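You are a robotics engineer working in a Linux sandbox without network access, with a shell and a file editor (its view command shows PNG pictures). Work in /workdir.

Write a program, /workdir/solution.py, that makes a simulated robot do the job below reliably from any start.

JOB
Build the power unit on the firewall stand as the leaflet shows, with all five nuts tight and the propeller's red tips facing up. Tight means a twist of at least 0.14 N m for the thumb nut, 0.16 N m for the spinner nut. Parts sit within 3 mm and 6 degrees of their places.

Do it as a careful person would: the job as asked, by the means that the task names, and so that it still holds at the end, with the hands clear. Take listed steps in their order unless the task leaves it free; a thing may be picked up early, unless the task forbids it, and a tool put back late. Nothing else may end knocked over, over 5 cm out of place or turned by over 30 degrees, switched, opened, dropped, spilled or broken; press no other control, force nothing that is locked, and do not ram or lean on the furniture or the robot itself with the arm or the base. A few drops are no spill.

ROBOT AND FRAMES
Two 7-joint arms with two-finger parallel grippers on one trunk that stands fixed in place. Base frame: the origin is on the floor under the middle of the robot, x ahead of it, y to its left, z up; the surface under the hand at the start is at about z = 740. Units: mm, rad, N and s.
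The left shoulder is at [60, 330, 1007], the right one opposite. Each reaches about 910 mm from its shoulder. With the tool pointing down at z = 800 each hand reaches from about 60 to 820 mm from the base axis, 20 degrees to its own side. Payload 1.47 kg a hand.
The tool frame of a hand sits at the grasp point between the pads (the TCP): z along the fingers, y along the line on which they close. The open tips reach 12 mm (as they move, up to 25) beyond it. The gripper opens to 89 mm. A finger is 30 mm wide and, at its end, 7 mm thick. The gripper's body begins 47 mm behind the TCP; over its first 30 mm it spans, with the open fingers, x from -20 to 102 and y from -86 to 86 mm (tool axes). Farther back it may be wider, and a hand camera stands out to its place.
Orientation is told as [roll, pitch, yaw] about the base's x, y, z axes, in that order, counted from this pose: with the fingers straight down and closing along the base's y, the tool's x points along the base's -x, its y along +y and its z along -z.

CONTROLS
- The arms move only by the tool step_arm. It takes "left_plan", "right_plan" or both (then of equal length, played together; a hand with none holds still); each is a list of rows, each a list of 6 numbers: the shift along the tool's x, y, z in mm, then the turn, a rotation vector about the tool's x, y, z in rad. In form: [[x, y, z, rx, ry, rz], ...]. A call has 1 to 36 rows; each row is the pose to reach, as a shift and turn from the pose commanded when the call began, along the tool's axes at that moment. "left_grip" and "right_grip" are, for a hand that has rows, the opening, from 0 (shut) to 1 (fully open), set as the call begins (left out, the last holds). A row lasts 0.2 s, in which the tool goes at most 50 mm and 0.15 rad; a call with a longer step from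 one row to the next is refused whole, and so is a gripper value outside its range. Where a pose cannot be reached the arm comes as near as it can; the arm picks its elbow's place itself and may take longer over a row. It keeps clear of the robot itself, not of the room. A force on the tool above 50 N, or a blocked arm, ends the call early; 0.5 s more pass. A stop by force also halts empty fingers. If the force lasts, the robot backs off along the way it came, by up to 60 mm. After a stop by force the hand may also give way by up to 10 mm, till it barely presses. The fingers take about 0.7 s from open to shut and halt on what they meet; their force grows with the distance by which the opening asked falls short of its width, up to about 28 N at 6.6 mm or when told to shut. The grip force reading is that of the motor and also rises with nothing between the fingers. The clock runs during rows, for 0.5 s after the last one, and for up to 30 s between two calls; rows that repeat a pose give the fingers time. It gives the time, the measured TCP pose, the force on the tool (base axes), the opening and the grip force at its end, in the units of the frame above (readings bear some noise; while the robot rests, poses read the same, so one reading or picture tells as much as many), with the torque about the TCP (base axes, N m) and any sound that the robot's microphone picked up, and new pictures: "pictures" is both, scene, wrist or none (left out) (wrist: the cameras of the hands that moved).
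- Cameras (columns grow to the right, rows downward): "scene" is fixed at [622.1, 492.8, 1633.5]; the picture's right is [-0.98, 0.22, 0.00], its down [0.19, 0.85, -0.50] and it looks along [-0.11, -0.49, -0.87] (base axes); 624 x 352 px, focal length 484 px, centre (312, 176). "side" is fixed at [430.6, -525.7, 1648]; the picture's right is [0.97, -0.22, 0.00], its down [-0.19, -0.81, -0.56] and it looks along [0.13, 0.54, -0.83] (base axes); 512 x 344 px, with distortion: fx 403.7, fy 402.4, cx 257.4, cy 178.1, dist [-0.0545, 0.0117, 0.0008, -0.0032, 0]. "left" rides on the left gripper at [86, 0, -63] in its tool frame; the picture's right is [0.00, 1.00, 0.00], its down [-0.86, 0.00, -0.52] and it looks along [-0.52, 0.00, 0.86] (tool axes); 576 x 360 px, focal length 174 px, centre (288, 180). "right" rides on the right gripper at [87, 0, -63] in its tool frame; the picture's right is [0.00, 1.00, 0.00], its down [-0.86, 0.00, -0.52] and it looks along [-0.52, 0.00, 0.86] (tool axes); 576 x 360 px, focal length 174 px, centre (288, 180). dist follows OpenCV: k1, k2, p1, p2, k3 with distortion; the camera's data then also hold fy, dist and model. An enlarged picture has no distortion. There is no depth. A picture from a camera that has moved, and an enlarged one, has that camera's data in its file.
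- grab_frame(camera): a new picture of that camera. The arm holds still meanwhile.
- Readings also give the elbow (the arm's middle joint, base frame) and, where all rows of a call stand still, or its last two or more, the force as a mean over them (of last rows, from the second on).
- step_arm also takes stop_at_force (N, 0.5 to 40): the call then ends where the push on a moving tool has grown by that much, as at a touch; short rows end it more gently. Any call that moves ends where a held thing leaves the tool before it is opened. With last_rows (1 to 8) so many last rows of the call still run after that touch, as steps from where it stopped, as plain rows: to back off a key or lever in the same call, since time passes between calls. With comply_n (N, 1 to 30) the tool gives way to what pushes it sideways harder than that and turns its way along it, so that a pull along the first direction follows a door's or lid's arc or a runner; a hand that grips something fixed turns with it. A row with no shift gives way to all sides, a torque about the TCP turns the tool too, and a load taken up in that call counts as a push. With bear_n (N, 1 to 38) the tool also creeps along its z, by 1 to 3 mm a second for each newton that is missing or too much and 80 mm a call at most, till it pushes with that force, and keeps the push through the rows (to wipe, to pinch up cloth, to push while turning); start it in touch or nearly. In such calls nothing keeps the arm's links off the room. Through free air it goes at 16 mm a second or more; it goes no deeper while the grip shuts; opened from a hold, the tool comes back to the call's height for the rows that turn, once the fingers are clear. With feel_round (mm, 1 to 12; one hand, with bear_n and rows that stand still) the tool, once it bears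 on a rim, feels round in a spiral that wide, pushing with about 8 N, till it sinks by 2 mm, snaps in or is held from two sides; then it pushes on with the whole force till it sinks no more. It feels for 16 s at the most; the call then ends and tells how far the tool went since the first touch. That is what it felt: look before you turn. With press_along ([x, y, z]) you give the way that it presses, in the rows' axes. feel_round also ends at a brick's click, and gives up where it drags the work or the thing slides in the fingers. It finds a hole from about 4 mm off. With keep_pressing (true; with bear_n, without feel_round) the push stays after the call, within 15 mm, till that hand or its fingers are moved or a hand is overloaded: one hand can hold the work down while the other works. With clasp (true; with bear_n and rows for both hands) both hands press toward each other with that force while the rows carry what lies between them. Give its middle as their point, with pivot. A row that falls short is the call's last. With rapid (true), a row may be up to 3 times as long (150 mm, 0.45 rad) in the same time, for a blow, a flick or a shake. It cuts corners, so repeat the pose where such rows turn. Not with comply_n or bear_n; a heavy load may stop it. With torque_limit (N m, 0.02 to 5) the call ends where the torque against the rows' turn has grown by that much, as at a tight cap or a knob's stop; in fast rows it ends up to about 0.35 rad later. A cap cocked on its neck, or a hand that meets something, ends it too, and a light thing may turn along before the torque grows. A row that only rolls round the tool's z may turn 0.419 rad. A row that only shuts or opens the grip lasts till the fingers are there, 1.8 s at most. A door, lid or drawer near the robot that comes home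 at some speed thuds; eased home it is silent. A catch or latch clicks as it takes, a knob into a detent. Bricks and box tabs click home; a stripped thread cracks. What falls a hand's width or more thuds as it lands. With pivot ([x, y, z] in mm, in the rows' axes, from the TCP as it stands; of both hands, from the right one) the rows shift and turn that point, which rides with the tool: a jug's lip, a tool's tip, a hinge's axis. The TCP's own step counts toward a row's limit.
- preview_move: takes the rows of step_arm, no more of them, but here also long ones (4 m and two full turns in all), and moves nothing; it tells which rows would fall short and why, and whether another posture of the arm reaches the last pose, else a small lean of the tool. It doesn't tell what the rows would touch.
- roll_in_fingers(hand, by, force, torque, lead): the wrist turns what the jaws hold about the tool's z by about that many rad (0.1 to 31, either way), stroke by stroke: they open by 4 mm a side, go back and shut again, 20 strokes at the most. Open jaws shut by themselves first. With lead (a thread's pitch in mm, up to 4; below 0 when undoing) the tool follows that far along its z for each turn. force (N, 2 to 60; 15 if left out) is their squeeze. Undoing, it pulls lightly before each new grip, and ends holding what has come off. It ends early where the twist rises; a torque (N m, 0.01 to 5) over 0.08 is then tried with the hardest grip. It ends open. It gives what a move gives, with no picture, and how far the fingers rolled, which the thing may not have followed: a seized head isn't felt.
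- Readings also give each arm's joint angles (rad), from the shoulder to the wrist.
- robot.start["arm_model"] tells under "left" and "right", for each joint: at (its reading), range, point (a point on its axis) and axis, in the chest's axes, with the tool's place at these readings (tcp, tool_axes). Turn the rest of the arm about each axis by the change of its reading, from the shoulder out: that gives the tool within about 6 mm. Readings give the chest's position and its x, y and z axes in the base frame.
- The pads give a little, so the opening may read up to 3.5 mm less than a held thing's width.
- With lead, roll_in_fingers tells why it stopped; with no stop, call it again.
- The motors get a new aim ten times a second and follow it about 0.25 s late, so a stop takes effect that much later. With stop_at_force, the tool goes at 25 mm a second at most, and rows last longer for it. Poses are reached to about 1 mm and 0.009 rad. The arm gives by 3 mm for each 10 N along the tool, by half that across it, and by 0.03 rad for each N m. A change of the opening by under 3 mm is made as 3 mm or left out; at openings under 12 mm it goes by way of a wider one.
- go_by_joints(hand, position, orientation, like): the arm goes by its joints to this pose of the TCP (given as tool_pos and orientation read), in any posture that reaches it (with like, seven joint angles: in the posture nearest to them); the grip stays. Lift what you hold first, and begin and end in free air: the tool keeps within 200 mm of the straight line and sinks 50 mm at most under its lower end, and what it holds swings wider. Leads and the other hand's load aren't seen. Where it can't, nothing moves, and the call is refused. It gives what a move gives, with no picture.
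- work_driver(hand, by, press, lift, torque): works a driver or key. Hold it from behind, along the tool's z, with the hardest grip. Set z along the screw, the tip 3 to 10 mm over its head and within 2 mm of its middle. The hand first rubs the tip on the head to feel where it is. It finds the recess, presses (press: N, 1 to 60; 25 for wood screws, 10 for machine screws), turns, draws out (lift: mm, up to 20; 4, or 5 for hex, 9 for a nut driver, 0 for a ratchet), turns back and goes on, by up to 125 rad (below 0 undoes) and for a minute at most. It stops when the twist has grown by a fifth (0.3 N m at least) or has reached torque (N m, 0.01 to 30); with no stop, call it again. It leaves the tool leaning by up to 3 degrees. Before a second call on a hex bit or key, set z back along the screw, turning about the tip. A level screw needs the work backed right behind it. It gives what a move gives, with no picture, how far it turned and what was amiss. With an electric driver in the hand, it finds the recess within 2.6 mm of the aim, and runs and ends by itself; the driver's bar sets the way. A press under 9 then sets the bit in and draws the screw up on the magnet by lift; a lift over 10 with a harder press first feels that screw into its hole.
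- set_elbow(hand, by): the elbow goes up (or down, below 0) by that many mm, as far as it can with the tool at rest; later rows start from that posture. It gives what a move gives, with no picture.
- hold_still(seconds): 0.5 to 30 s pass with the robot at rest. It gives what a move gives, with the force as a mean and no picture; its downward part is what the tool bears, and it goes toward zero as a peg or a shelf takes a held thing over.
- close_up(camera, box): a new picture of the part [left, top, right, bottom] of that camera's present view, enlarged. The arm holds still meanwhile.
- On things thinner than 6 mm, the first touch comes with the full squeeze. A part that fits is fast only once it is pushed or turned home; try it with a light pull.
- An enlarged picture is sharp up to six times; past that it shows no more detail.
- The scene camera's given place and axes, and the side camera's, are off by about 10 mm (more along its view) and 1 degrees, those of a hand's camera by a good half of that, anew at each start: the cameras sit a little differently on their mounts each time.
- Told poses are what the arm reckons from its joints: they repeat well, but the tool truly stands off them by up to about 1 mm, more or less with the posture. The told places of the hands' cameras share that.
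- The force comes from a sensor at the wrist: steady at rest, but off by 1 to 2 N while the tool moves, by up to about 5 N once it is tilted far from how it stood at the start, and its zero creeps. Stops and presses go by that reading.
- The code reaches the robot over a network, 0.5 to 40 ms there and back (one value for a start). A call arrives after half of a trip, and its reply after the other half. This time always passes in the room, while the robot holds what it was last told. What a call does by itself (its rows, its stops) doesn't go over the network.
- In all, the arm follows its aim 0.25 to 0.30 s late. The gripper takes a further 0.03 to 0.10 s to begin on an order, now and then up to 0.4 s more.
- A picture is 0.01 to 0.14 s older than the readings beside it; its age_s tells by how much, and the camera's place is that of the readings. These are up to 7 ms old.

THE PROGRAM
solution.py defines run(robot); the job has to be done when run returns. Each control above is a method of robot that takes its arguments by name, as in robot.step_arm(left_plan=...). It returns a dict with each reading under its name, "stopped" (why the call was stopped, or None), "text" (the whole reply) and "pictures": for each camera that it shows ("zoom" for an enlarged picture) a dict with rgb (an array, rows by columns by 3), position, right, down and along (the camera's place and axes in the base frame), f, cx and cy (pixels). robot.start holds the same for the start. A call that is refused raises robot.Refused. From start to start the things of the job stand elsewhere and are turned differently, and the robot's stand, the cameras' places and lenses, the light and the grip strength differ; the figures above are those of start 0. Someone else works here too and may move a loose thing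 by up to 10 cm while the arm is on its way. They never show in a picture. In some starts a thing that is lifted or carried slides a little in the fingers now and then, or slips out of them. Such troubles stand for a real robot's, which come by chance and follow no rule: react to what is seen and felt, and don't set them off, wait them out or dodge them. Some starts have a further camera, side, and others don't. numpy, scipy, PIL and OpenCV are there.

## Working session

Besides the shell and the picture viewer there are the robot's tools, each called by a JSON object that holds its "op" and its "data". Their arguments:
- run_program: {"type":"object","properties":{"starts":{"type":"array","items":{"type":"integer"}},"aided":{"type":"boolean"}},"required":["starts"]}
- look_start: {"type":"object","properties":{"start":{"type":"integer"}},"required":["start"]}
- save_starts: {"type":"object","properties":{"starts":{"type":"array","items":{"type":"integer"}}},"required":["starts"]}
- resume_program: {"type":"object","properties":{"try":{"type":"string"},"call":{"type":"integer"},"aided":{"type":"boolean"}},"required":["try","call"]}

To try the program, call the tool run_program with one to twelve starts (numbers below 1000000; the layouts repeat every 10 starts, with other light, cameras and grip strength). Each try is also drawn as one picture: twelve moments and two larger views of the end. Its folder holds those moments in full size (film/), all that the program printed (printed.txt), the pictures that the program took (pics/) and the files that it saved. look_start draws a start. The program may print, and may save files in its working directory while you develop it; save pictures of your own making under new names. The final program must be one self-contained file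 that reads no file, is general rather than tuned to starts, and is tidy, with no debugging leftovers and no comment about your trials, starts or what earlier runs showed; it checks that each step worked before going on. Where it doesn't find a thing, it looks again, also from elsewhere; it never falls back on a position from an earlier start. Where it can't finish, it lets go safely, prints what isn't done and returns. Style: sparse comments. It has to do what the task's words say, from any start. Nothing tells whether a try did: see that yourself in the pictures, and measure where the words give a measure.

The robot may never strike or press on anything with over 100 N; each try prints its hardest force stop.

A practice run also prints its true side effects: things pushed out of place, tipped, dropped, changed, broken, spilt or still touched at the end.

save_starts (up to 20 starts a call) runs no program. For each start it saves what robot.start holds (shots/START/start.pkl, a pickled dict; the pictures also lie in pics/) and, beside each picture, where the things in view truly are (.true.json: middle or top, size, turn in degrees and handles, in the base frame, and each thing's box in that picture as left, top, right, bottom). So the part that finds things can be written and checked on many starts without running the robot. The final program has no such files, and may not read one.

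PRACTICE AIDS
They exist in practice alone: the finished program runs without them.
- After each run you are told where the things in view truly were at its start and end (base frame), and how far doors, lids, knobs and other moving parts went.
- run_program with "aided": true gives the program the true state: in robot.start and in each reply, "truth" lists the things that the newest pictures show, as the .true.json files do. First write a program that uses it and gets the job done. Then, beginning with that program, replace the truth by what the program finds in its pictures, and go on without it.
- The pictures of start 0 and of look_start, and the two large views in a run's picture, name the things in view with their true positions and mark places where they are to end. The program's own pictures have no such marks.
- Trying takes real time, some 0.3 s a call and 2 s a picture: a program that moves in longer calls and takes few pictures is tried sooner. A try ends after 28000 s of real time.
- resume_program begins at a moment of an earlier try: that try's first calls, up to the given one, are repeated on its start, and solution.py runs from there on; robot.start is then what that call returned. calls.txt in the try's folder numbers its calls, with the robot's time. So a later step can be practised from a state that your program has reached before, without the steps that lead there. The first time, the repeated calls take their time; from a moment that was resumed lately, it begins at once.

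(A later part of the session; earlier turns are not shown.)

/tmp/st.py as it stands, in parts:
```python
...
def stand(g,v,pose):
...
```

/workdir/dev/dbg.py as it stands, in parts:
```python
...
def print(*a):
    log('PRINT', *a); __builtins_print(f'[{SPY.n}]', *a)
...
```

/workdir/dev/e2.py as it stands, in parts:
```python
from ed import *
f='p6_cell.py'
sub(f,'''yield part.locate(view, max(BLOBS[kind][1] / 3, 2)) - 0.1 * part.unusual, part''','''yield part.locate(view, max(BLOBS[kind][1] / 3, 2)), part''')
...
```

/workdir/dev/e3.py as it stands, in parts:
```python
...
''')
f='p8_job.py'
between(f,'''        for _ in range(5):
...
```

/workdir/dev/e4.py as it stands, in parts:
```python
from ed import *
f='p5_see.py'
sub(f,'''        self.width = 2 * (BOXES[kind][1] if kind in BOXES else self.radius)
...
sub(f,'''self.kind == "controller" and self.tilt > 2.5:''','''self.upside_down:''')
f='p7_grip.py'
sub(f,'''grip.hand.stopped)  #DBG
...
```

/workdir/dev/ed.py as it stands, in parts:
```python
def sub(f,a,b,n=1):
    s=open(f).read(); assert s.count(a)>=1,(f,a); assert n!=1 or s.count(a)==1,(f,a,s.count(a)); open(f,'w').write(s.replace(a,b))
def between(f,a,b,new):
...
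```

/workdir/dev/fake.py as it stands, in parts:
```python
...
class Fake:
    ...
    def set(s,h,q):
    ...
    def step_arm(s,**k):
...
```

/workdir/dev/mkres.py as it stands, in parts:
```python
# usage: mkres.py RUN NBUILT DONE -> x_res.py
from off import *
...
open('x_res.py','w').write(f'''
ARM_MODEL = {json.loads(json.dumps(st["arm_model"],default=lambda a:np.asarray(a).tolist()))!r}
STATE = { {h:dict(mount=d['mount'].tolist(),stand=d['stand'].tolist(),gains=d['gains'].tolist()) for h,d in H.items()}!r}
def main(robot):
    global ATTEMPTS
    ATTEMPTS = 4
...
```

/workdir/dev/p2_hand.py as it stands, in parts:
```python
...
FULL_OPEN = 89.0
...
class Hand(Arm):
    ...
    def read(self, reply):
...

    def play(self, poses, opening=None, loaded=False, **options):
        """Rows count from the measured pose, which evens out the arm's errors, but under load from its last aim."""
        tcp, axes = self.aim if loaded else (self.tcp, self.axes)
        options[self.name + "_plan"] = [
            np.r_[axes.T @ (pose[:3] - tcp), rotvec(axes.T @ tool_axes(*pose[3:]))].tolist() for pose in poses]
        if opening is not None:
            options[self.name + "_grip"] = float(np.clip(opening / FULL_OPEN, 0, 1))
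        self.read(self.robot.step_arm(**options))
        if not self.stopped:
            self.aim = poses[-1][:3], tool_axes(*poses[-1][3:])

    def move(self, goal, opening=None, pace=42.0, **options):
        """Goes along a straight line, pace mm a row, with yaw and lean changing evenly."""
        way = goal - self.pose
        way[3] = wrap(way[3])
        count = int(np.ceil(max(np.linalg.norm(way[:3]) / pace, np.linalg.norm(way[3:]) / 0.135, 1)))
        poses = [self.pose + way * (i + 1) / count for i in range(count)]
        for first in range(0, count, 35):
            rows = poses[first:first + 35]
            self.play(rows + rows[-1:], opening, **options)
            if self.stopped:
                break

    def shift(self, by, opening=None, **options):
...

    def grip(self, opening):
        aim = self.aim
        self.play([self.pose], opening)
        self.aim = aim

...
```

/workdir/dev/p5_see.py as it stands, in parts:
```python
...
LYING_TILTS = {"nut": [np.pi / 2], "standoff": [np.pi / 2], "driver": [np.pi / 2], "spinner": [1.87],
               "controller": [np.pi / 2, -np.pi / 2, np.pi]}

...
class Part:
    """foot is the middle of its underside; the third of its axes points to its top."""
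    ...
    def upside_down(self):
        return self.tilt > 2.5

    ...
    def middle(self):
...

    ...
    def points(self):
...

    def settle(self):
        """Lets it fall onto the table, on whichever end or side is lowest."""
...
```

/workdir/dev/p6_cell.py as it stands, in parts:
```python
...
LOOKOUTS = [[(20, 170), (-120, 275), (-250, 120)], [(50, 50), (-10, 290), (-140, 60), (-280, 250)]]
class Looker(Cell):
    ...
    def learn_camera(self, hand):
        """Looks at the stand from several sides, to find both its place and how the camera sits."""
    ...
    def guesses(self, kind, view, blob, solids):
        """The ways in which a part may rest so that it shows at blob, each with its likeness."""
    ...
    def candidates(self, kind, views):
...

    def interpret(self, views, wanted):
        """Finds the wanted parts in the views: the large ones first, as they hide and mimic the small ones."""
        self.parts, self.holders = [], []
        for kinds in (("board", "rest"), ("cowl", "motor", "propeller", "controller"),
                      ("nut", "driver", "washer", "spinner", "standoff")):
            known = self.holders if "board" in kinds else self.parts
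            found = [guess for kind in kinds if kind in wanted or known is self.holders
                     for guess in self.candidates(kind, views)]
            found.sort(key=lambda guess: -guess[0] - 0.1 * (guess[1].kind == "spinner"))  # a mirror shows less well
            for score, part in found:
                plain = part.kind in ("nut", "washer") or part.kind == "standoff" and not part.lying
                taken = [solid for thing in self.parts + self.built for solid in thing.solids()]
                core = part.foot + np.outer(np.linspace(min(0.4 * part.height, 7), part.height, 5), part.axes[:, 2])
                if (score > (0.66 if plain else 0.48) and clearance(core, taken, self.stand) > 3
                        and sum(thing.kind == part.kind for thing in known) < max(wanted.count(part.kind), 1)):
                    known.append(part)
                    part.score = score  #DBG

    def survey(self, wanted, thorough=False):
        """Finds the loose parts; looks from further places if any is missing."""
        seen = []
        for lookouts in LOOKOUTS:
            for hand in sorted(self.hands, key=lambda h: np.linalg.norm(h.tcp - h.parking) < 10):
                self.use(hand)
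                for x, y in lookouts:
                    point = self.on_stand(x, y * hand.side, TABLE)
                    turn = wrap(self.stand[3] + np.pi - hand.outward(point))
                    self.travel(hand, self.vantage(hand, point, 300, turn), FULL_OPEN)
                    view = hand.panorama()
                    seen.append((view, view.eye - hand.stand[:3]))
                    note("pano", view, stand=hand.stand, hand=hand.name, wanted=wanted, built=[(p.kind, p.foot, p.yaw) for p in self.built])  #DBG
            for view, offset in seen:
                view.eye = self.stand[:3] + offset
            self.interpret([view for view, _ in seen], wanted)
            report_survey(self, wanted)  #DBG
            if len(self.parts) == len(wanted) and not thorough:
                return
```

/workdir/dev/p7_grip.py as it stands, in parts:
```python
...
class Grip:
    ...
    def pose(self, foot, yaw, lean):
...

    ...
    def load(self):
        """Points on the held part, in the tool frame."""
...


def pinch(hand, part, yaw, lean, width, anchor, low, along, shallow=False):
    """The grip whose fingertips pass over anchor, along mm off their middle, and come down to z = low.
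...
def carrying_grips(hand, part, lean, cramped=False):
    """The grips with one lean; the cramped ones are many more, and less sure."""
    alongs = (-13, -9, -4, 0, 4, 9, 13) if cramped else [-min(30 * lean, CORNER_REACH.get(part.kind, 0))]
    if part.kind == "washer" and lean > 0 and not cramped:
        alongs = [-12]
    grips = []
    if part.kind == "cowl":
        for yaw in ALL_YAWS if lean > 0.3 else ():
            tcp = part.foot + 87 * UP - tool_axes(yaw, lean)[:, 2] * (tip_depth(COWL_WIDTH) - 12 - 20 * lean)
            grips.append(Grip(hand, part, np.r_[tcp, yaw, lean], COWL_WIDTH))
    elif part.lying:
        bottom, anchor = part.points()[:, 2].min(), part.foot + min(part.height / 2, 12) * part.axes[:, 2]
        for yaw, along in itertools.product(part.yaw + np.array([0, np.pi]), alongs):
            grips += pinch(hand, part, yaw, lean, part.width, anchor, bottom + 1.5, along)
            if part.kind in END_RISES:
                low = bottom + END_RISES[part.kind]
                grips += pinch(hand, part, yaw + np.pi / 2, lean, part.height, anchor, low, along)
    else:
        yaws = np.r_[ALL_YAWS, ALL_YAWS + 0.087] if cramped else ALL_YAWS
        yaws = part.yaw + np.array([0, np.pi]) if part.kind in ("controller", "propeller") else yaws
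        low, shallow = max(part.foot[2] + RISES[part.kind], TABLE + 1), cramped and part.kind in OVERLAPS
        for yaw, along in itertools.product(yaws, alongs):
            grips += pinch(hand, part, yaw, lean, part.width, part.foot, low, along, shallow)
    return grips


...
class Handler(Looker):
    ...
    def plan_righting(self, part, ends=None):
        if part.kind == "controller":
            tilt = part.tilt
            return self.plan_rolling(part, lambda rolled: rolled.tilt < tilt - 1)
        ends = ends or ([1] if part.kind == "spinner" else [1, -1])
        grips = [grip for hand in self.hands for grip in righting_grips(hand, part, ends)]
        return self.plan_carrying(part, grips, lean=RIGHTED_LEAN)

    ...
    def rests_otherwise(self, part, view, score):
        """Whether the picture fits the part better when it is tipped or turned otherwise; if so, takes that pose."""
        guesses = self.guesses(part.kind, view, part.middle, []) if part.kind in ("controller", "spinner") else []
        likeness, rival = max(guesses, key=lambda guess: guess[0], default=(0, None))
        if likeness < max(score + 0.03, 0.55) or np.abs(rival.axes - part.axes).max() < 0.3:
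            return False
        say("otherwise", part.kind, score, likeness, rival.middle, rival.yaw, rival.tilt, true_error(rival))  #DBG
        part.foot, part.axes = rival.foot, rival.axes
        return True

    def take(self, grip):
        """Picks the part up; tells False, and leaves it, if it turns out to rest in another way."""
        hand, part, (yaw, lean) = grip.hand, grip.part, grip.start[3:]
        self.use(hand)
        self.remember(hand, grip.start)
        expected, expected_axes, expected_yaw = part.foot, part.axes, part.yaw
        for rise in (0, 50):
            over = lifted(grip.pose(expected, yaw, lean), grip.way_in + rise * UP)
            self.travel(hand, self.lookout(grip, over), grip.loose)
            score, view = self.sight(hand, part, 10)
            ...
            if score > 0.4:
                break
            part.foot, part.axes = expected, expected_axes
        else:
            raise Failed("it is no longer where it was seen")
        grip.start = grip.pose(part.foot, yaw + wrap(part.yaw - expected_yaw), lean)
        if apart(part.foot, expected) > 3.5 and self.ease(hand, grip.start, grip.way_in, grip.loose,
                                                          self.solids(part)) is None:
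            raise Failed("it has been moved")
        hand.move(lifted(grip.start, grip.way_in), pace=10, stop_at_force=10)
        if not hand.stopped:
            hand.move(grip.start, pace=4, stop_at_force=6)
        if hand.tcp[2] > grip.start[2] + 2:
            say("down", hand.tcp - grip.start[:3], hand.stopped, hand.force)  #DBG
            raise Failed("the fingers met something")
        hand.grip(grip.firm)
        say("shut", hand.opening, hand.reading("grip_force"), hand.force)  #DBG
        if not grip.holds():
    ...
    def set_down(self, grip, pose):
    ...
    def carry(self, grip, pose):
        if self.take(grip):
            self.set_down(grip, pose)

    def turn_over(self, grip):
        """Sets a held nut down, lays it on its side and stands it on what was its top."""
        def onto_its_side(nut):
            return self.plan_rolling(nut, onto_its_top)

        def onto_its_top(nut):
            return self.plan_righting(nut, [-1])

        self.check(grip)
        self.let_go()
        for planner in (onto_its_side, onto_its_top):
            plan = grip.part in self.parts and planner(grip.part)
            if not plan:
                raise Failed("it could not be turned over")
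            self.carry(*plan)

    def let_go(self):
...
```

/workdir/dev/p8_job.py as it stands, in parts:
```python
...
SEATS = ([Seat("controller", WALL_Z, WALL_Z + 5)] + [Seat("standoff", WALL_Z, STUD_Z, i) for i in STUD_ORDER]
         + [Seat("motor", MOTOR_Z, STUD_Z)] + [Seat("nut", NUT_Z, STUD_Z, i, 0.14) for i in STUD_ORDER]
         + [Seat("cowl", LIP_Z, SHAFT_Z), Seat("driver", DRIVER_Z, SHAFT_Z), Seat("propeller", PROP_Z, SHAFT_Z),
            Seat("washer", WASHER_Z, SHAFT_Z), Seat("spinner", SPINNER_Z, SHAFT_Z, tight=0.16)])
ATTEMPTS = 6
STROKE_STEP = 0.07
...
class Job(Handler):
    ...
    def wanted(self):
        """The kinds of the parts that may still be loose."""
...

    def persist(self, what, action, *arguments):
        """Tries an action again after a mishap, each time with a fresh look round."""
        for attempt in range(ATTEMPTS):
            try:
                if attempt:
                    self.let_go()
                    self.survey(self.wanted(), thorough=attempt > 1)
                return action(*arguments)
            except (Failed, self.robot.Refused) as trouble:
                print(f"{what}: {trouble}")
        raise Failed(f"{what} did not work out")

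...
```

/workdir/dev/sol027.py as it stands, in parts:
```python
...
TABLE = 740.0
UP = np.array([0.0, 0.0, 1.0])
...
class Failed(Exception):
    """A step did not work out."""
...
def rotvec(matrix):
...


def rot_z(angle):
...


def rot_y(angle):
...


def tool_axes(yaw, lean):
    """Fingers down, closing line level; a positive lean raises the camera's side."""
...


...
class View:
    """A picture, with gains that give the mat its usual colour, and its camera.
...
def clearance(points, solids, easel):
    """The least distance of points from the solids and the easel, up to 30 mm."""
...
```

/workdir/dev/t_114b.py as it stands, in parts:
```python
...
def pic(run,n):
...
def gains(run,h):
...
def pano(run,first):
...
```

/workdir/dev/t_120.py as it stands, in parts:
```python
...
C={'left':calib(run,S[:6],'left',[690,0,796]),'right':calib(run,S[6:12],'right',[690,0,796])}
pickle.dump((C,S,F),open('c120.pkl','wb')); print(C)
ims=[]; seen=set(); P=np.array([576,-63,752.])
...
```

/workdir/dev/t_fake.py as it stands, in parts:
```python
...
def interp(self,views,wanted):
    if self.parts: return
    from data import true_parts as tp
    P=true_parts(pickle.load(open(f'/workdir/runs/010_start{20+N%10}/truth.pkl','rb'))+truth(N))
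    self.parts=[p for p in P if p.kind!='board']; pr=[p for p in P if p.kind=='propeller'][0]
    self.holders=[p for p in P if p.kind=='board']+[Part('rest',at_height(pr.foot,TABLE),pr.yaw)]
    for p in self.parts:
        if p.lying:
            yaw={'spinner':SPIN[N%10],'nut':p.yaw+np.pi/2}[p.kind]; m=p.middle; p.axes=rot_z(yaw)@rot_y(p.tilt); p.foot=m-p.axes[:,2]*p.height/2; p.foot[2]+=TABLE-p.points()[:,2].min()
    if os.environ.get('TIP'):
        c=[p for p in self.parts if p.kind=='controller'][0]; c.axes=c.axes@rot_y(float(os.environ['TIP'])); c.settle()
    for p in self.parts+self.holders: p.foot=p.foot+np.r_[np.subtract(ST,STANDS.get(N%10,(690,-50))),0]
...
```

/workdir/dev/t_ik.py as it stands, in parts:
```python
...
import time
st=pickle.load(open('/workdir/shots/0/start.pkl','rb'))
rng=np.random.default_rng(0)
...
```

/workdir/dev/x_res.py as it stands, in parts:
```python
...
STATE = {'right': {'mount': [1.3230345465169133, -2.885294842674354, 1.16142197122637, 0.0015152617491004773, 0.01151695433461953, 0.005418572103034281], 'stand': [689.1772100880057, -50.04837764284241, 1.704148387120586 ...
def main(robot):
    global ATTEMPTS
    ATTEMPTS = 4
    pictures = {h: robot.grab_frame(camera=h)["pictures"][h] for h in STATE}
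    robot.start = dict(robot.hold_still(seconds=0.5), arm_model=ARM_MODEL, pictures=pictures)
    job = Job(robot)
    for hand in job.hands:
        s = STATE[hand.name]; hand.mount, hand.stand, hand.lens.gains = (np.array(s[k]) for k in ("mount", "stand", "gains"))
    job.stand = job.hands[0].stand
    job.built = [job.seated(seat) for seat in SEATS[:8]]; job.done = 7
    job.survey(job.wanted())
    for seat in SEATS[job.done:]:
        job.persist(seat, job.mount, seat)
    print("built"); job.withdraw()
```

View /workdir/dev/m120.png

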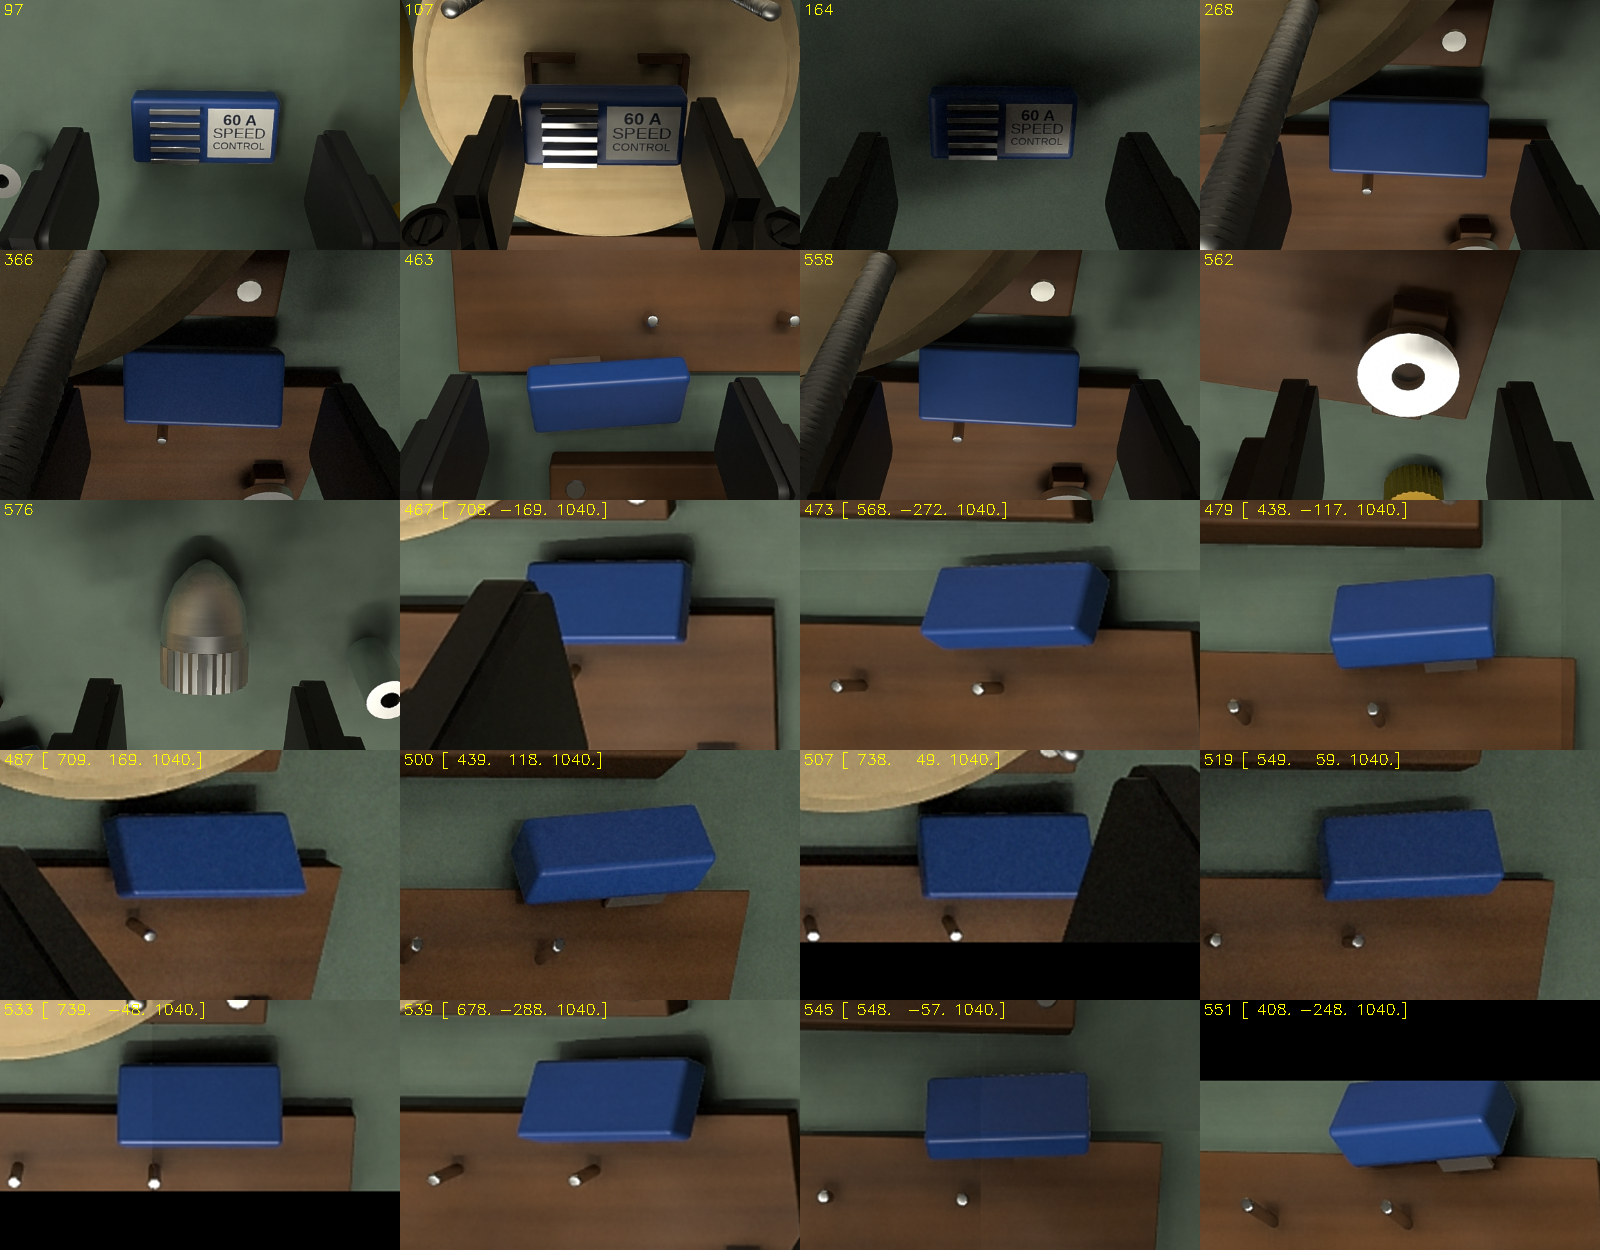

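```bash
cd /workdir/dev; sed -n 80,106p ../runs/027_start120/calls.txt | tr '\n' ';'; echo; sed -n 136,150p ../runs/027_start120/calls.txt | tr '\n' ';'; echo; grep -h -A1 "seen controller" ../runs/01[6-9]*/log.txt ../runs/02*/log.txt | grep shut | awk '{print $4}' | sort -n | tr '\n' ' '; cat fake.py; cat t_rand.py
```

```text
80 107.7 s go_by_joints;81 108.7 s step_arm;82 112.0 s go_by_joints;83 113.8 s step_arm;84 113.8 s close_up;85 115.2 s step_arm;86 117.4 s step_arm;87 118.9 s step_arm;88 120.9 s step_arm;89 122.6 s step_arm;90 126.3 s go_by_joints;91 127.4 s step_arm;92 127.4 s close_up;93 128.8 s step_arm;94 130.0 s step_arm;95 131.7 s step_arm;96 148.5 s step_arm;97 155.0 s step_arm;98 157.6 s go_by_joints;99 158.6 s step_arm;100 159.6 s step_arm;101 160.9 s step_arm;102 162.2 s step_arm;103 163.2 s step_arm;104 165.4 s go_by_joints;105 166.4 s step_arm;106 166.4 s close_up;
136 184.6 s go_by_joints;137 185.6 s step_arm;138 185.6 s close_up;139 185.7 s close_up;140 185.7 s close_up;141 185.7 s close_up;142 215.2 s go_by_joints;143 216.2 s step_arm;144 216.2 s close_up;145 217.6 s step_arm;146 219.8 s step_arm;147 221.1 s step_arm;148 223.1 s step_arm;149 225.1 s go_by_joints;150 226.4 s step_arm;
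54.7 54.7 54.7 54.7 54.7 54.7 54.7 54.7 54.8 54.8 54.8 54.8 54.8 54.8 54.8 54.8 54.8 54.8 54.8 54.9 55.0 55.1 55.1 55.2 55.2 55.2 55.3 55.3 58.4 # a kinematic stand-in for the robot, to shake out errors in the planning code

class Fake:
    class Refused(Exception): pass
    def __init__(s,n):
        s.start=pickle.load(open(f'/workdir/shots/{n}/start.pkl','rb')); s.st=dict(s.start); s.start['truth']=truth(n)
        s.arms={h:Arm(s.start,h) for h in('left','right')}
    def set(s,h,q):
        t,R,_,_=s.arms[h].frames(q); s.st=dict(s.st); s.st[h+'_tool_pos']=t; s.st[h+'_orientation']=Rotation.from_matrix(R@STRAIGHT_DOWN).as_euler('xyz'); s.st[h+'_joint angles']=q
    def go_by_joints(s,hand,position,orientation,like): s.set(hand,np.array(like)); return s.st
    def step_arm(s,**k):
        for h in s.arms:
            if h+'_plan' in k:
                q=np.array(s.st[h+'_joint angles']); t,R,_,_=s.arms[h].frames(q); assert len(k[h+'_plan'])<=36
                P=np.array([[0]*6]+k[h+'_plan']); assert max(np.linalg.norm(rotvec(rot(a[3:]).T@rot(b[3:]))) for a,b in zip(P,P[1:]))<.15 and np.linalg.norm(np.diff(P[:,:3],axis=0),axis=1).max()<50
                for r in k[h+'_plan']:
                    A=R@rot(r[3:]); q2=s.arms[h].solve(np.r_[t+R@r[:3],bearing(A[:,1])-np.pi/2,np.arctan2(A[2,0],-A[2,2])],q)
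                    if q2 is None: print('SHORT')
                    else: q=q2
                s.set(h,q)
                if h+'_grip' in k: s.st[h+'_opening']=max(89*k[h+'_grip'],getattr(s,'width',0))
        return s.st
    def close_up(s,camera,box): return dict(pictures=dict(zoom=s.start['pictures'][camera]))
    def grab_frame(s,camera): return s.start
    def hold_still(s,seconds): return s.st
exec(open("off.py").read()); exec(open("fake.py").read())
import time
exec(open('dbg.py').read()); QUIET=0
Part.fit=lambda *a,**k:1.0; Part.locate=lambda *a,**k:1.0; Part.seek=lambda *a,**k:1.0; Part.likeness=lambda *a,**k:np.ones(1)
def note(*a,**k): pass
def true_error(p): return ''
def true_pose(p): return ''
def true_near(p): return p
def say(*a):
    if a[0] in('seen',): __builtins_print(' ',a[1],a[2],a[3][:3].round(),np.degrees(a[3][3:]).round(),end=';')
    elif a[0] in ('set down','make room','stroke') or a[0].startswith('travel'): __builtins_print(' <',*a,'>',end='')
log=say
def lc(self,hand): hand.stand=self.stand=np.r_[ST,0,0.]
Looker.learn_camera=lc; Looker.find_stand=lambda s:None
_st=Job.stroke; _sc=Job.screw; UNDO=False
def st(self,hand,poses,limit,slow=False):
    a,m,p=_st(self,hand,poses,limit,slow); return a,True,p
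def sc(self,seat):
    self.robot.r.width=2*self.built[-1].radius; _sc(self,seat); self.robot.r.width=0
Job.screw=sc; Job.stroke=st; Part.locate_held=lambda s,*a:setattr(s,'share',1); Part.follow_blades=lambda *a:None
_s=Looker.survey; Hand.panorama=lambda s:s.lens
def layout(seed):
    g=np.random.default_rng(seed); U=g.uniform
    S=np.r_[[(690,0),(690,-50),(690,-50),(740,0),(690,-150),(690,-100),(740,-50),(690,50)][g.integers(8)],TABLE]
    at=lambda x,y,z=0:S+[x,y,z]
    H=[Part('board',at(-165,0),0)]; a=U(-.09,.09); H.append(Part('rest',at(U(-145,-54),U(-301,-270)),a))
    P=[Part('washer',at(-189,-96,16)),Part('propeller',H[1].foot+22*UP,a),Part('motor',at(U(-22,58),U(-180,-160)),U(0,6.28)),Part('cowl',at(U(-34,36),U(182,267)),0)]
    job=Job(Fake(0)); job.stand=np.r_[S[:2],0,0.]; job.parts=P; job.holders=H
    for k in ['controller','spinner','driver']+['standoff']*4+['nut']*4:
        while 1:
            x,y={'controller':(U(-290,-120),U(-30,260)),'spinner':(U(-270,-45),U(-215,-95))}.get(k,(U(-330,128),U(-335,310)))
            lying=k=='spinner' or k=='nut' and U()<.1
            p=Part(k,at(x,y),U(0,6.28),LYING_TILTS[k][0]*lying if lying else 0); p.foot[2]+=TABLE-p.points()[:,2].min()
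            if p.foot[0]<355 or np.hypot(*p.foot[:2])>825 or k!='driver' and not -215<y: continue
            low=[s for s in job.solids()[1:] if s.low<760]
            if min(s.distance(p.points()).min() for s in low)>(8 if abs(x)<130 and abs(y)<130 else 16) and min(s.distance(p.points()).min() for s in job.solids()[1:])>3: break
        P.append(p)
    return S[:2],P,H
def interp(self,views,wanted):
    if not self.parts: self.parts,self.holders=LP,LH
Looker.interpret=interp
def report_survey(*a): pass
SPIN=np.radians([-15,-12,12,125,45,-65,-5,-160,-50,-55])
STANDS={0:(690,0),2:(740,0),6:(740,0),9:(690,-150)}
Grip.holds=lambda s:True; pass
ATTEMPTS=1
for N in (range(int(sys.argv[1]),int(sys.argv[2])) if len(sys.argv)==3 else map(int,sys.argv[1].split(","))):
    ST,LP,LH=layout(N); __builtins_print('\nLAYOUT',N,ST,' '.join(f"{p.kind[:4]}{'L'*int(p.lying)}({p.middle[0]-ST[0]:.0f},{p.middle[1]-ST[1]:.0f})" for p in LP))
    r=Spy(Fake(0)); t0=time.time()
    run(r)
    __builtins_print('time',round(time.time()-t0),flush=True)
```

```bash
cd /workdir/dev; cat > e5.py <<'E'
from ed import *
f='p2_hand.py'
between(f,'    def play(self','    def move(self','''    def step(self, rows, opening=None, **options):
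        """Plays rows. The first is split if it turns far, as after a swing that ended halfway."""
        count = int(np.linalg.norm(rows[0][3:]) / 0.145) + 1
        rows = [rows[0] * i / count for i in range(1, count)] + rows
        options[self.name + "_plan"] = [row.tolist() for row in rows]
        if opening is not None:
            options[self.name + "_grip"] = float(np.clip(opening / FULL_OPEN, 0, 1))
        self.read(self.robot.step_arm(**options))

    def play(self, poses, opening=None, loaded=False, **options):
        """Rows count from the measured pose, which evens out the arm's errors, but under load from its last aim."""
        tcp, axes = self.aim if loaded else (self.tcp, self.axes)
        self.step([np.r_[axes.T @ (pose[:3] - tcp), rotvec(axes.T @ tool_axes(*pose[3:]))] for pose in poses],
                  opening, **options)
        if not self.stopped:
            self.aim = poses[-1][:3], tool_axes(*poses[-1][3:])

''')
sub(f,'''range(0, count, 35):
            rows = poses[first:first + 35]''','''range(0, count, 24):
            rows = poses[first:first + 24]''')
sub(f,'''        self.play([self.pose], opening)
''','''        self.step([np.zeros(6)], opening)
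''')
f='p5_see.py'
sub(f,'[np.pi / 2, -np.pi / 2, np.pi]}','[np.pi / 2, -np.pi / 2, 2.5, -2.5, np.pi]}')
sub(f,'return self.tilt > 2.5','return self.tilt > 2.2')
f='p6_cell.py'
sub(f,'def interpret(self, views, wanted):','def interpret(self, views, wanted, lenience=0.0):')
sub(f,'''if (score > (0.66 if plain else 0.48) and clearance(core, taken, self.stand) > 3
''','''if (score + lenience > (0.66 if plain else 0.48) and clearance(core, taken, self.stand) > 3
''')
sub(f,'''    def survey(self, wanted, thorough=False):
        """Finds the loose parts; looks from further places if any is missing."""
''','''    def survey(self, wanted, mishaps=0):
        """Finds the loose parts; looks from further places if any is missing. Grows less choosy after mishaps."""
''')
sub(f,'''            self.interpret([view for view, _ in seen], wanted)
''','''            lenience = np.clip(0.04 * (mishaps - 2), 0, 0.12) * (lookouts is LOOKOUTS[-1])
            self.interpret([view for view, _ in seen], wanted, lenience)
''')
sub(f,'''len(wanted) and not thorough:''','''len(wanted) and mishaps < 2:''')
f='p7_grip.py'
sub(f,'''            grips += pinch(hand, part, yaw, lean, part.width, anchor, bottom + 1.5, along)
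''','''            for rise in (1.5, 10.0) if cramped and part.top - bottom > 22 else (1.5,):
                grips += pinch(hand, part, yaw, lean, part.width, anchor, bottom + rise, along)
''')
sub(f,'rolled.tilt < tilt - 1)','rolled.tilt < tilt - 0.5)')
sub(f,'''            raise Failed("it has been moved")
''','''            return False
''')
sub(f,'''tells False, and leaves it, if it turns out to rest in another way."""''','''gives False instead if it turns out to rest so that it needs another grip."""''')
sub(f,'''        if self.take(grip):
            self.set_down(grip, pose)
''','''        taken = self.take(grip)
        if taken:
            self.set_down(grip, pose)
        return taken
''')
sub(f,'''            if not plan:
                raise Failed("it could not be turned over")
            self.carry(*plan)
''','''            if not (plan and self.carry(*plan)):
                raise Failed("it could not be turned over")
''')
f='p8_job.py'
sub(f,'thorough=attempt > 1','attempt')
sub(f,'ATTEMPTS = 6','ATTEMPTS = 8')
for t in ('t_fake.py','t_rand.py'): sub(t,'def interp(self,views,wanted):','def interp(self,views,wanted,lenience=0):')
E
python3 e5.py; cat > t_120b.py <<'E'
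from t_114b import *
run='027_start120'; C,S,F=pickle.load(open('c120.pkl','rb'))
def fmt(G): return ' '.join(f'{s*100:.0f}({p.middle[0]:.0f},{p.middle[1]:.0f},{p.middle[2]:.0f},y{np.degrees(p.yaw):.0f},t{np.degrees(p.tilt):.0f},{p.axes[2,0]:.1f})' for s,p in sorted(G,key=lambda g:-g[0])[:5])
L=Job.__new__(Job); L.stand=C['right'][1]; L.built=[]; L.parts=[]; L.holders=[Part('board',[525,0,740])]
for f in F[-14:]:
    p=pano(run,f); h='left' if p['position'][1]>L.stand[1] else 'right'
    v=View(p,C[h][0],gains(run,h)); v.eye=v.eye+L.stand[:3]-C[h][1][:3]
    t=time.time(); print(f,fmt(L.candidates('controller',[v])),round(time.time()-t,1))
for n in (268,463,558):
    for h in C:
        v=View(pic(run,n),C[h][0],gains(run,h)); print(n,h,fmt(L.guesses('controller',v,np.array([576,-63,752.]),[])))
st=pickle.load(open(f'/workdir/shots/0/start.pkl','rb'))
src=open('x_res.py').read()
open('x11.py','w').write(f'''
ARM_MODEL = {json.loads(json.dumps(st["arm_model"],default=lambda a:np.asarray(a).tolist()))!r}
STATE = { {h:dict(mount=C[h][0].tolist(),stand=C[h][1].tolist(),gains=gains(run,h).tolist()) for h in C}!r}
'''+src[src.index('def main'):src.index('    job.built =')]+'''    job.survey(job.wanted())
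    ATTEMPTS = 2
    job.persist(SEATS[0], job.mount, SEATS[0])
''')
E
cat > t_lean.py <<'E'
src=open('t_fake.py').read()
src=src.replace("c.settle()","c.axes=rot_z(np.pi+0.05)@rot_y(float(os.environ['TIP'])); c.foot=np.array([576,-63,752.])-7.5*c.axes[:,2]; c.foot[2]+=TABLE-c.points()[:,2].min()").replace("    run(r)\n","""    j=Job(r); j.learn_camera(j.hands[0]); j.learn_camera(j.hands[1]); j.survey(j.wanted())
    h=j.hands[0]; q=h.joints.copy(); q[4]+=0.7; r.r.set('right',q); h.read(r.r.st); h.grip(40); h.shift(20*UP); print('roll',h.axes[2,1])
    j.persist(SEATS[0],j.mount,SEATS[0])
""")
exec(src)
E
(OMP_NUM_THREADS=1 python3 t_120b.py > f1.txt 2>&1 & TIP=2.5 OMP_NUM_THREADS=1 python3 t_lean.py 0 > f2.txt 2>&1; wait); cat f1.txt f2.txt | cut -c1-900
```

```text
467 66(573,-63,751,y1,t143,0.6) 66(573,-63,751,y-179,t143,-0.6) 66(573,-63,751,y-179,t143,-0.6) 66(573,-63,751,y1,t143,0.6) 61(572,-63,744,y1,t180,-0.0) 1.0
473 65(575,-61,751,y4,t143,0.6) 65(575,-61,751,y4,t143,0.6) 65(575,-61,751,y-176,t143,-0.6) 62(576,-57,744,y4,t180,0.0) 61(576,-67,751,y3,t143,-0.6) 1.0
479 71(576,-63,751,y-175,t143,-0.6) 71(576,-63,751,y4,t143,0.6) 54(576,-61,744,y-175,t180,-0.0) 54(576,-61,744,y-175,t180,-0.0) 50(580,-61,751,y5,t143,-0.6) 1.0
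487 73(574,-66,751,y-0,t143,0.6) 73(574,-66,751,y-180,t143,-0.6) 73(574,-66,751,y-0,t143,0.6) 73(574,-66,751,y-180,t143,-0.6) 70(572,-68,744,y1,t180,-0.0) 1.1
493  0.1
500 64(576,-66,751,y4,t143,0.6) 62(577,-66,751,y-176,t143,-0.6) 62(576,-64,751,y5,t143,0.6) 61(577,-66,751,y-176,t143,-0.6) 54(577,-67,744,y-176,t180,0.0) 1.0
507 72(571,-66,744,y1,t180,-0.0) 68(574,-63,751,y-1,t143,0.6) 67(574,-63,751,y-2,t143,0.6) 67(574,-63,751,y-182,t143,-0.6) 67(574,-63,751,y-182,t143,-0.6) 0.9
513 45(566,-42,751,y-235,t143,-0.6) 39(590,-35,751,y-92,t143,0.6) 38(572,-56,744,y-19,t180,0.0) 31(571,-59,747,y-19,t0,-0.0) 30(576,-29,753,y-234,t90,-1.0) 0.6
519 71(576,-67,744,y-177,t180,-0.0) 69(576,-68,744,y-177,t180,-0.0) 64(575,-65,751,y3,t143,0.6) 64(575,-65,751,y3,t143,0.6) 64(575,-65,751,y-177,t143,-0.6) 1.0
525  0.0
533 73(574,-63,751,y-180,t143,-0.6) 73(574,-63,751,y0,t143,0.6) 73(574,-63,751,y-180,t143,-0.6) 72(574,-63,751,y0,t143,0.6) 50(571,-62,747,y-1,t0,0.0) 0.8
539 74(574,-63,751,y1,t143,0.6) 73(574,-63,751,y-179,t143,-0.6) 72(574,-63,751,y1,t143,0.6) 72(574,-63,751,y-179,t143,-0.6) 62(573,-57,744,y1,t180,-0.0) 0.9
545 69(576,-64,744,y-177,t180,-0.0) 69(576,-63,744,y-177,t180,-0.0) 59(576,-63,751,y-177,t143,0.6) 59(576,-63,751,y3,t143,-0.6) 58(576,-63,751,y3,t143,-0.6) 1.0
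551 62(576,-62,751,y-174,t143,-0.6) 62(575,-62,751,y5,t143,0.6) 58(575,-62,751,y-175,t143,-0.6) 58(575,-62,751,y5,t143,0.6) 45(584,-59,744,y-175,t180,-0.0) 1.1
268 left 74(574,-62,751,y-1,t143,0.6) 65(575,-63,751,y-183,t143,-0.6) 53(566,-61,748,y-1,t0,-0.0) 51(574,-63,753,y-5,t90,1.0) 38(572,-69,753,y-181,t90,-1.0)
268 right 81(573,-64,751,y-181,t143,-0.6) 79(573,-64,751,y-2,t143,0.6) 63(572,-63,753,y-1,t90,1.0) 63(572,-63,753,y-181,t90,-1.0) 35(564,-64,748,y-2,t0,-0.0)
463 left 64(574,-64,744,y-176,t180,0.0) 64(578,-64,751,y-177,t143,0.6) 62(578,-63,751,y3,t143,-0.6) 43(570,-63,753,y-177,t90,-1.0) 42(570,-63,753,y3,t90,1.0)
463 right 77(575,-63,751,y-176,t143,-0.6) 77(575,-63,751,y4,t143,0.6) 62(577,-65,744,y-176,t180,-0.0) 38(571,-62,753,y-176,t90,-1.0) 37(577,-65,747,y-176,t0,0.0)
558 left 73(574,-61,751,y-181,t143,-0.6) 73(574,-61,751,y-1,t143,0.6) 57(579,-62,753,y-182,t90,1.0) 47(566,-62,748,y-183,t0,-0.0) 34(573,-74,753,y-187,t90,-1.0)
558 right 79(573,-62,751,y-181,t143,-0.6) 78(573,-64,751,y-2,t143,0.6) 59(571,-63,753,y-181,t90,-1.0) 58(571,-64,753,y-1,t90,1.0) 31(565,-63,748,y-4,t0,-0.0)

LAYOUT 0 (690, 0)
[18] roll -1.2163757107542389e-06
  controller right [584. -63. 772.] [-177.    3.]; < set down controller [ 355.34 -135.52  771.96    3.84    0.05] None >  controller right [ 354. -137.  764.] [-140.   -9.]; < set down controller [ 342.27 -126.61  765.49    2.09    1.1 ] None >  controller left [ 354. -147.  765.] [-240.   -9.]; < set down controller [396.54 243.75 764.6    1.4    1.1 ] None >  controller left [396. 239. 771.] [80. 11.];time 8
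```

```bash
cd /workdir/dev; ls; cat build.py; wc -l p*.py; ls /workdir
```

```text
bak011
bak012
bak016
bak018
bak020
bak025
bak027
base0.py
build.py
c113.pkl
c114.pkl
c115.pkl
c120.pkl
data.py
dbg.py
e1.py
e2.py
e3.py
e4.py
e5.py
ed.py
f1.txt
f2.txt
fake.py
fit0.py
m113.png
m114.png
m115.png
m120.png
mkres.py
mn.png
msp.png
off.py
old6.txt
old7.txt
p1_core.py
p2_hand.py
p3_stand.py
p4_world.py
p5_see.py
p6_cell.py
p7_grip.py
p8_job.py
pano.py
shown.py
sol020.py
sol025.py
sol027.py
state.pkl
t_103.py
t_113.py
t_113b.py
t_113c.py
t_114.py
t_114b.py
t_114c.py
t_115.py
t_120.py
t_120b.py
t_blade.py
t_br.py
t_cal.py
t_cam.py
t_dead.py
t_dead2.py
t_dead3.py
t_easel.py
t_fake.py
t_find.py
t_fk.py
t_force.py
t_held.py
t_ik.py
t_int.py
t_lean.py
t_loc.py
t_n.py
t_rand.py
t_reach.py
t_rival.py
t_s2.py
t_s3.py
t_shape.py
t_slip.py
t_sp.py
t_stats.py
t_stroke.py
t_sum.py
t_tq.py
t_txt.py
t_up.py
t_up2.py
t_up3.py
t_up4.py
t_where.py
tf.sh
x1.py
x10.py
x11.py
x2.py
x3.py
x4.py
x5.py
x6.py
x7.py
x8.py
x9.py
x_probe.py
x_res.py
import sys,glob,re
src=''.join(open(f).read() for f in sorted(glob.glob('/workdir/dev/p[0-9]_*.py')))
if sys.argv[1]=='final':
    src='\n'.join(l for l in src.split('\n') if '#DBG' not in l)
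else:
    src+='\n\n_run = run\n'+open('/workdir/dev/dbg.py').read()+'\n\n'+open(sys.argv[1]).read()
    src+='''

def run(robot):
    robot = Spy(robot)
    try: main(robot)
    except Exception: print(_tb.format_exc())
    flush()
'''
compile(src,'solution','exec')
open('/workdir/solution.py','w').write(src); print(len(src.split('\n')),'lines')
  274 p1_core.py
  166 p2_hand.py
   63 p3_stand.py
   86 p4_world.py
  285 p5_see.py
  276 p6_cell.py
  369 p7_grip.py
  387 p8_job.py
    5 pano.py
 1911 total
dev
mont.py
pics
runs
shots
solution.py
start0
```

```bash
cd /workdir/dev; nproc; cat tf.sh; sed -n 1,60p t_fake.py; python3 build.py final; awk 'length>120' ../solution.py | head; grep -n "DBG\|dbg\|truth" ../solution.py | head
```

```text
2
export OMP_NUM_THREADS=1 OPENBLAS_NUM_THREADS=1
python3 t_find.py 20 21 22 23 24 25 > /tmp/a.txt 2>&1 & python3 t_find.py 26 27 28 29 30 32 >/tmp/b.txt 2>&1; wait; cat /tmp/a.txt /tmp/b.txt
python3 -c "
from data import *
mont([i for s in SS for i in pickle.load(open(f'/tmp/f{s}.pkl','rb'))][:32],'/tmp/m.png',8)"
exec(open("off.py").read()); exec(open("fake.py").read())
import time
exec(open('dbg.py').read()); QUIET=0
Part.fit=lambda *a,**k:1.0; Part.locate=lambda *a,**k:1.0; Part.seek=lambda *a,**k:1.0; Part.likeness=lambda *a,**k:np.ones(1)
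def note(*a,**k): pass
def true_error(p): return ''
def true_pose(p): return ''
def true_near(p): return p
def say(*a):
    if a[0] in('seen',): __builtins_print(' ',a[1],a[2],a[3][:3].round(),np.degrees(a[3][3:]).round(),end=';')
    elif a[0] in ('set down','make room','stroke') or a[0].startswith('travel'): __builtins_print(' <',*a,'>',end='')
log=say
def lc(self,hand): hand.stand=self.stand=np.r_[ST,0,0.]
Looker.learn_camera=lc; Looker.find_stand=lambda s:None
_st=Job.stroke; _sc=Job.screw; UNDO=False
def st(self,hand,poses,limit,slow=False):
    a,m,p=_st(self,hand,poses,limit,slow); return a,True,p
def sc(self,seat):
    self.robot.r.width=2*self.built[-1].radius; _sc(self,seat); self.robot.r.width=0
Job.screw=sc; Job.stroke=st; Part.locate_held=lambda s,*a:setattr(s,'share',1) or 1; Part.follow_blades=lambda *a:None
_s=Looker.survey; Hand.panorama=lambda s:s.lens
def interp(self,views,wanted,lenience=0):
    if self.parts: return
    from data import true_parts as tp
    P=true_parts(pickle.load(open(f'/workdir/runs/010_start{20+N%10}/truth.pkl','rb'))+truth(N))
    self.parts=[p for p in P if p.kind!='board']; pr=[p for p in P if p.kind=='propeller'][0]
    self.holders=[p for p in P if p.kind=='board']+[Part('rest',at_height(pr.foot,TABLE),pr.yaw)]
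    for p in self.parts:
        if p.lying:
            yaw={'spinner':SPIN[N%10],'nut':p.yaw+np.pi/2}[p.kind]; m=p.middle; p.axes=rot_z(yaw)@rot_y(p.tilt); p.foot=m-p.axes[:,2]*p.height/2; p.foot[2]+=TABLE-p.points()[:,2].min()
    if os.environ.get('TIP'):
        c=[p for p in self.parts if p.kind=='controller'][0]; c.axes=c.axes@rot_y(float(os.environ['TIP'])); c.settle()
    for p in self.parts+self.holders: p.foot=p.foot+np.r_[np.subtract(ST,STANDS.get(N%10,(690,-50))),0]
Looker.interpret=interp
def report_survey(*a): pass
SPIN=np.radians([-15,-12,12,125,45,-65,-5,-160,-50,-55])
STANDS={0:(690,0),2:(740,0),6:(740,0),9:(690,-150)}
Grip.holds=lambda s:True; Job.insert=(lambda f: lambda s,g,seat,y:(f(s,g,seat,y), g.hand.shift(4.6*UP) if seat.tight else 0)[0])(Job.insert)
ATTEMPTS=1
for A in sys.argv[1:]:
    N,*ST=map(int,A.split(',')); ST=ST or STANDS.get(N%10,(690,-50)); __builtins_print('\nLAYOUT',N,ST)
    r=Spy(Fake(N)); t0=time.time()
    run(r)
    __builtins_print('time',round(time.time()-t0))
1872 lines
```

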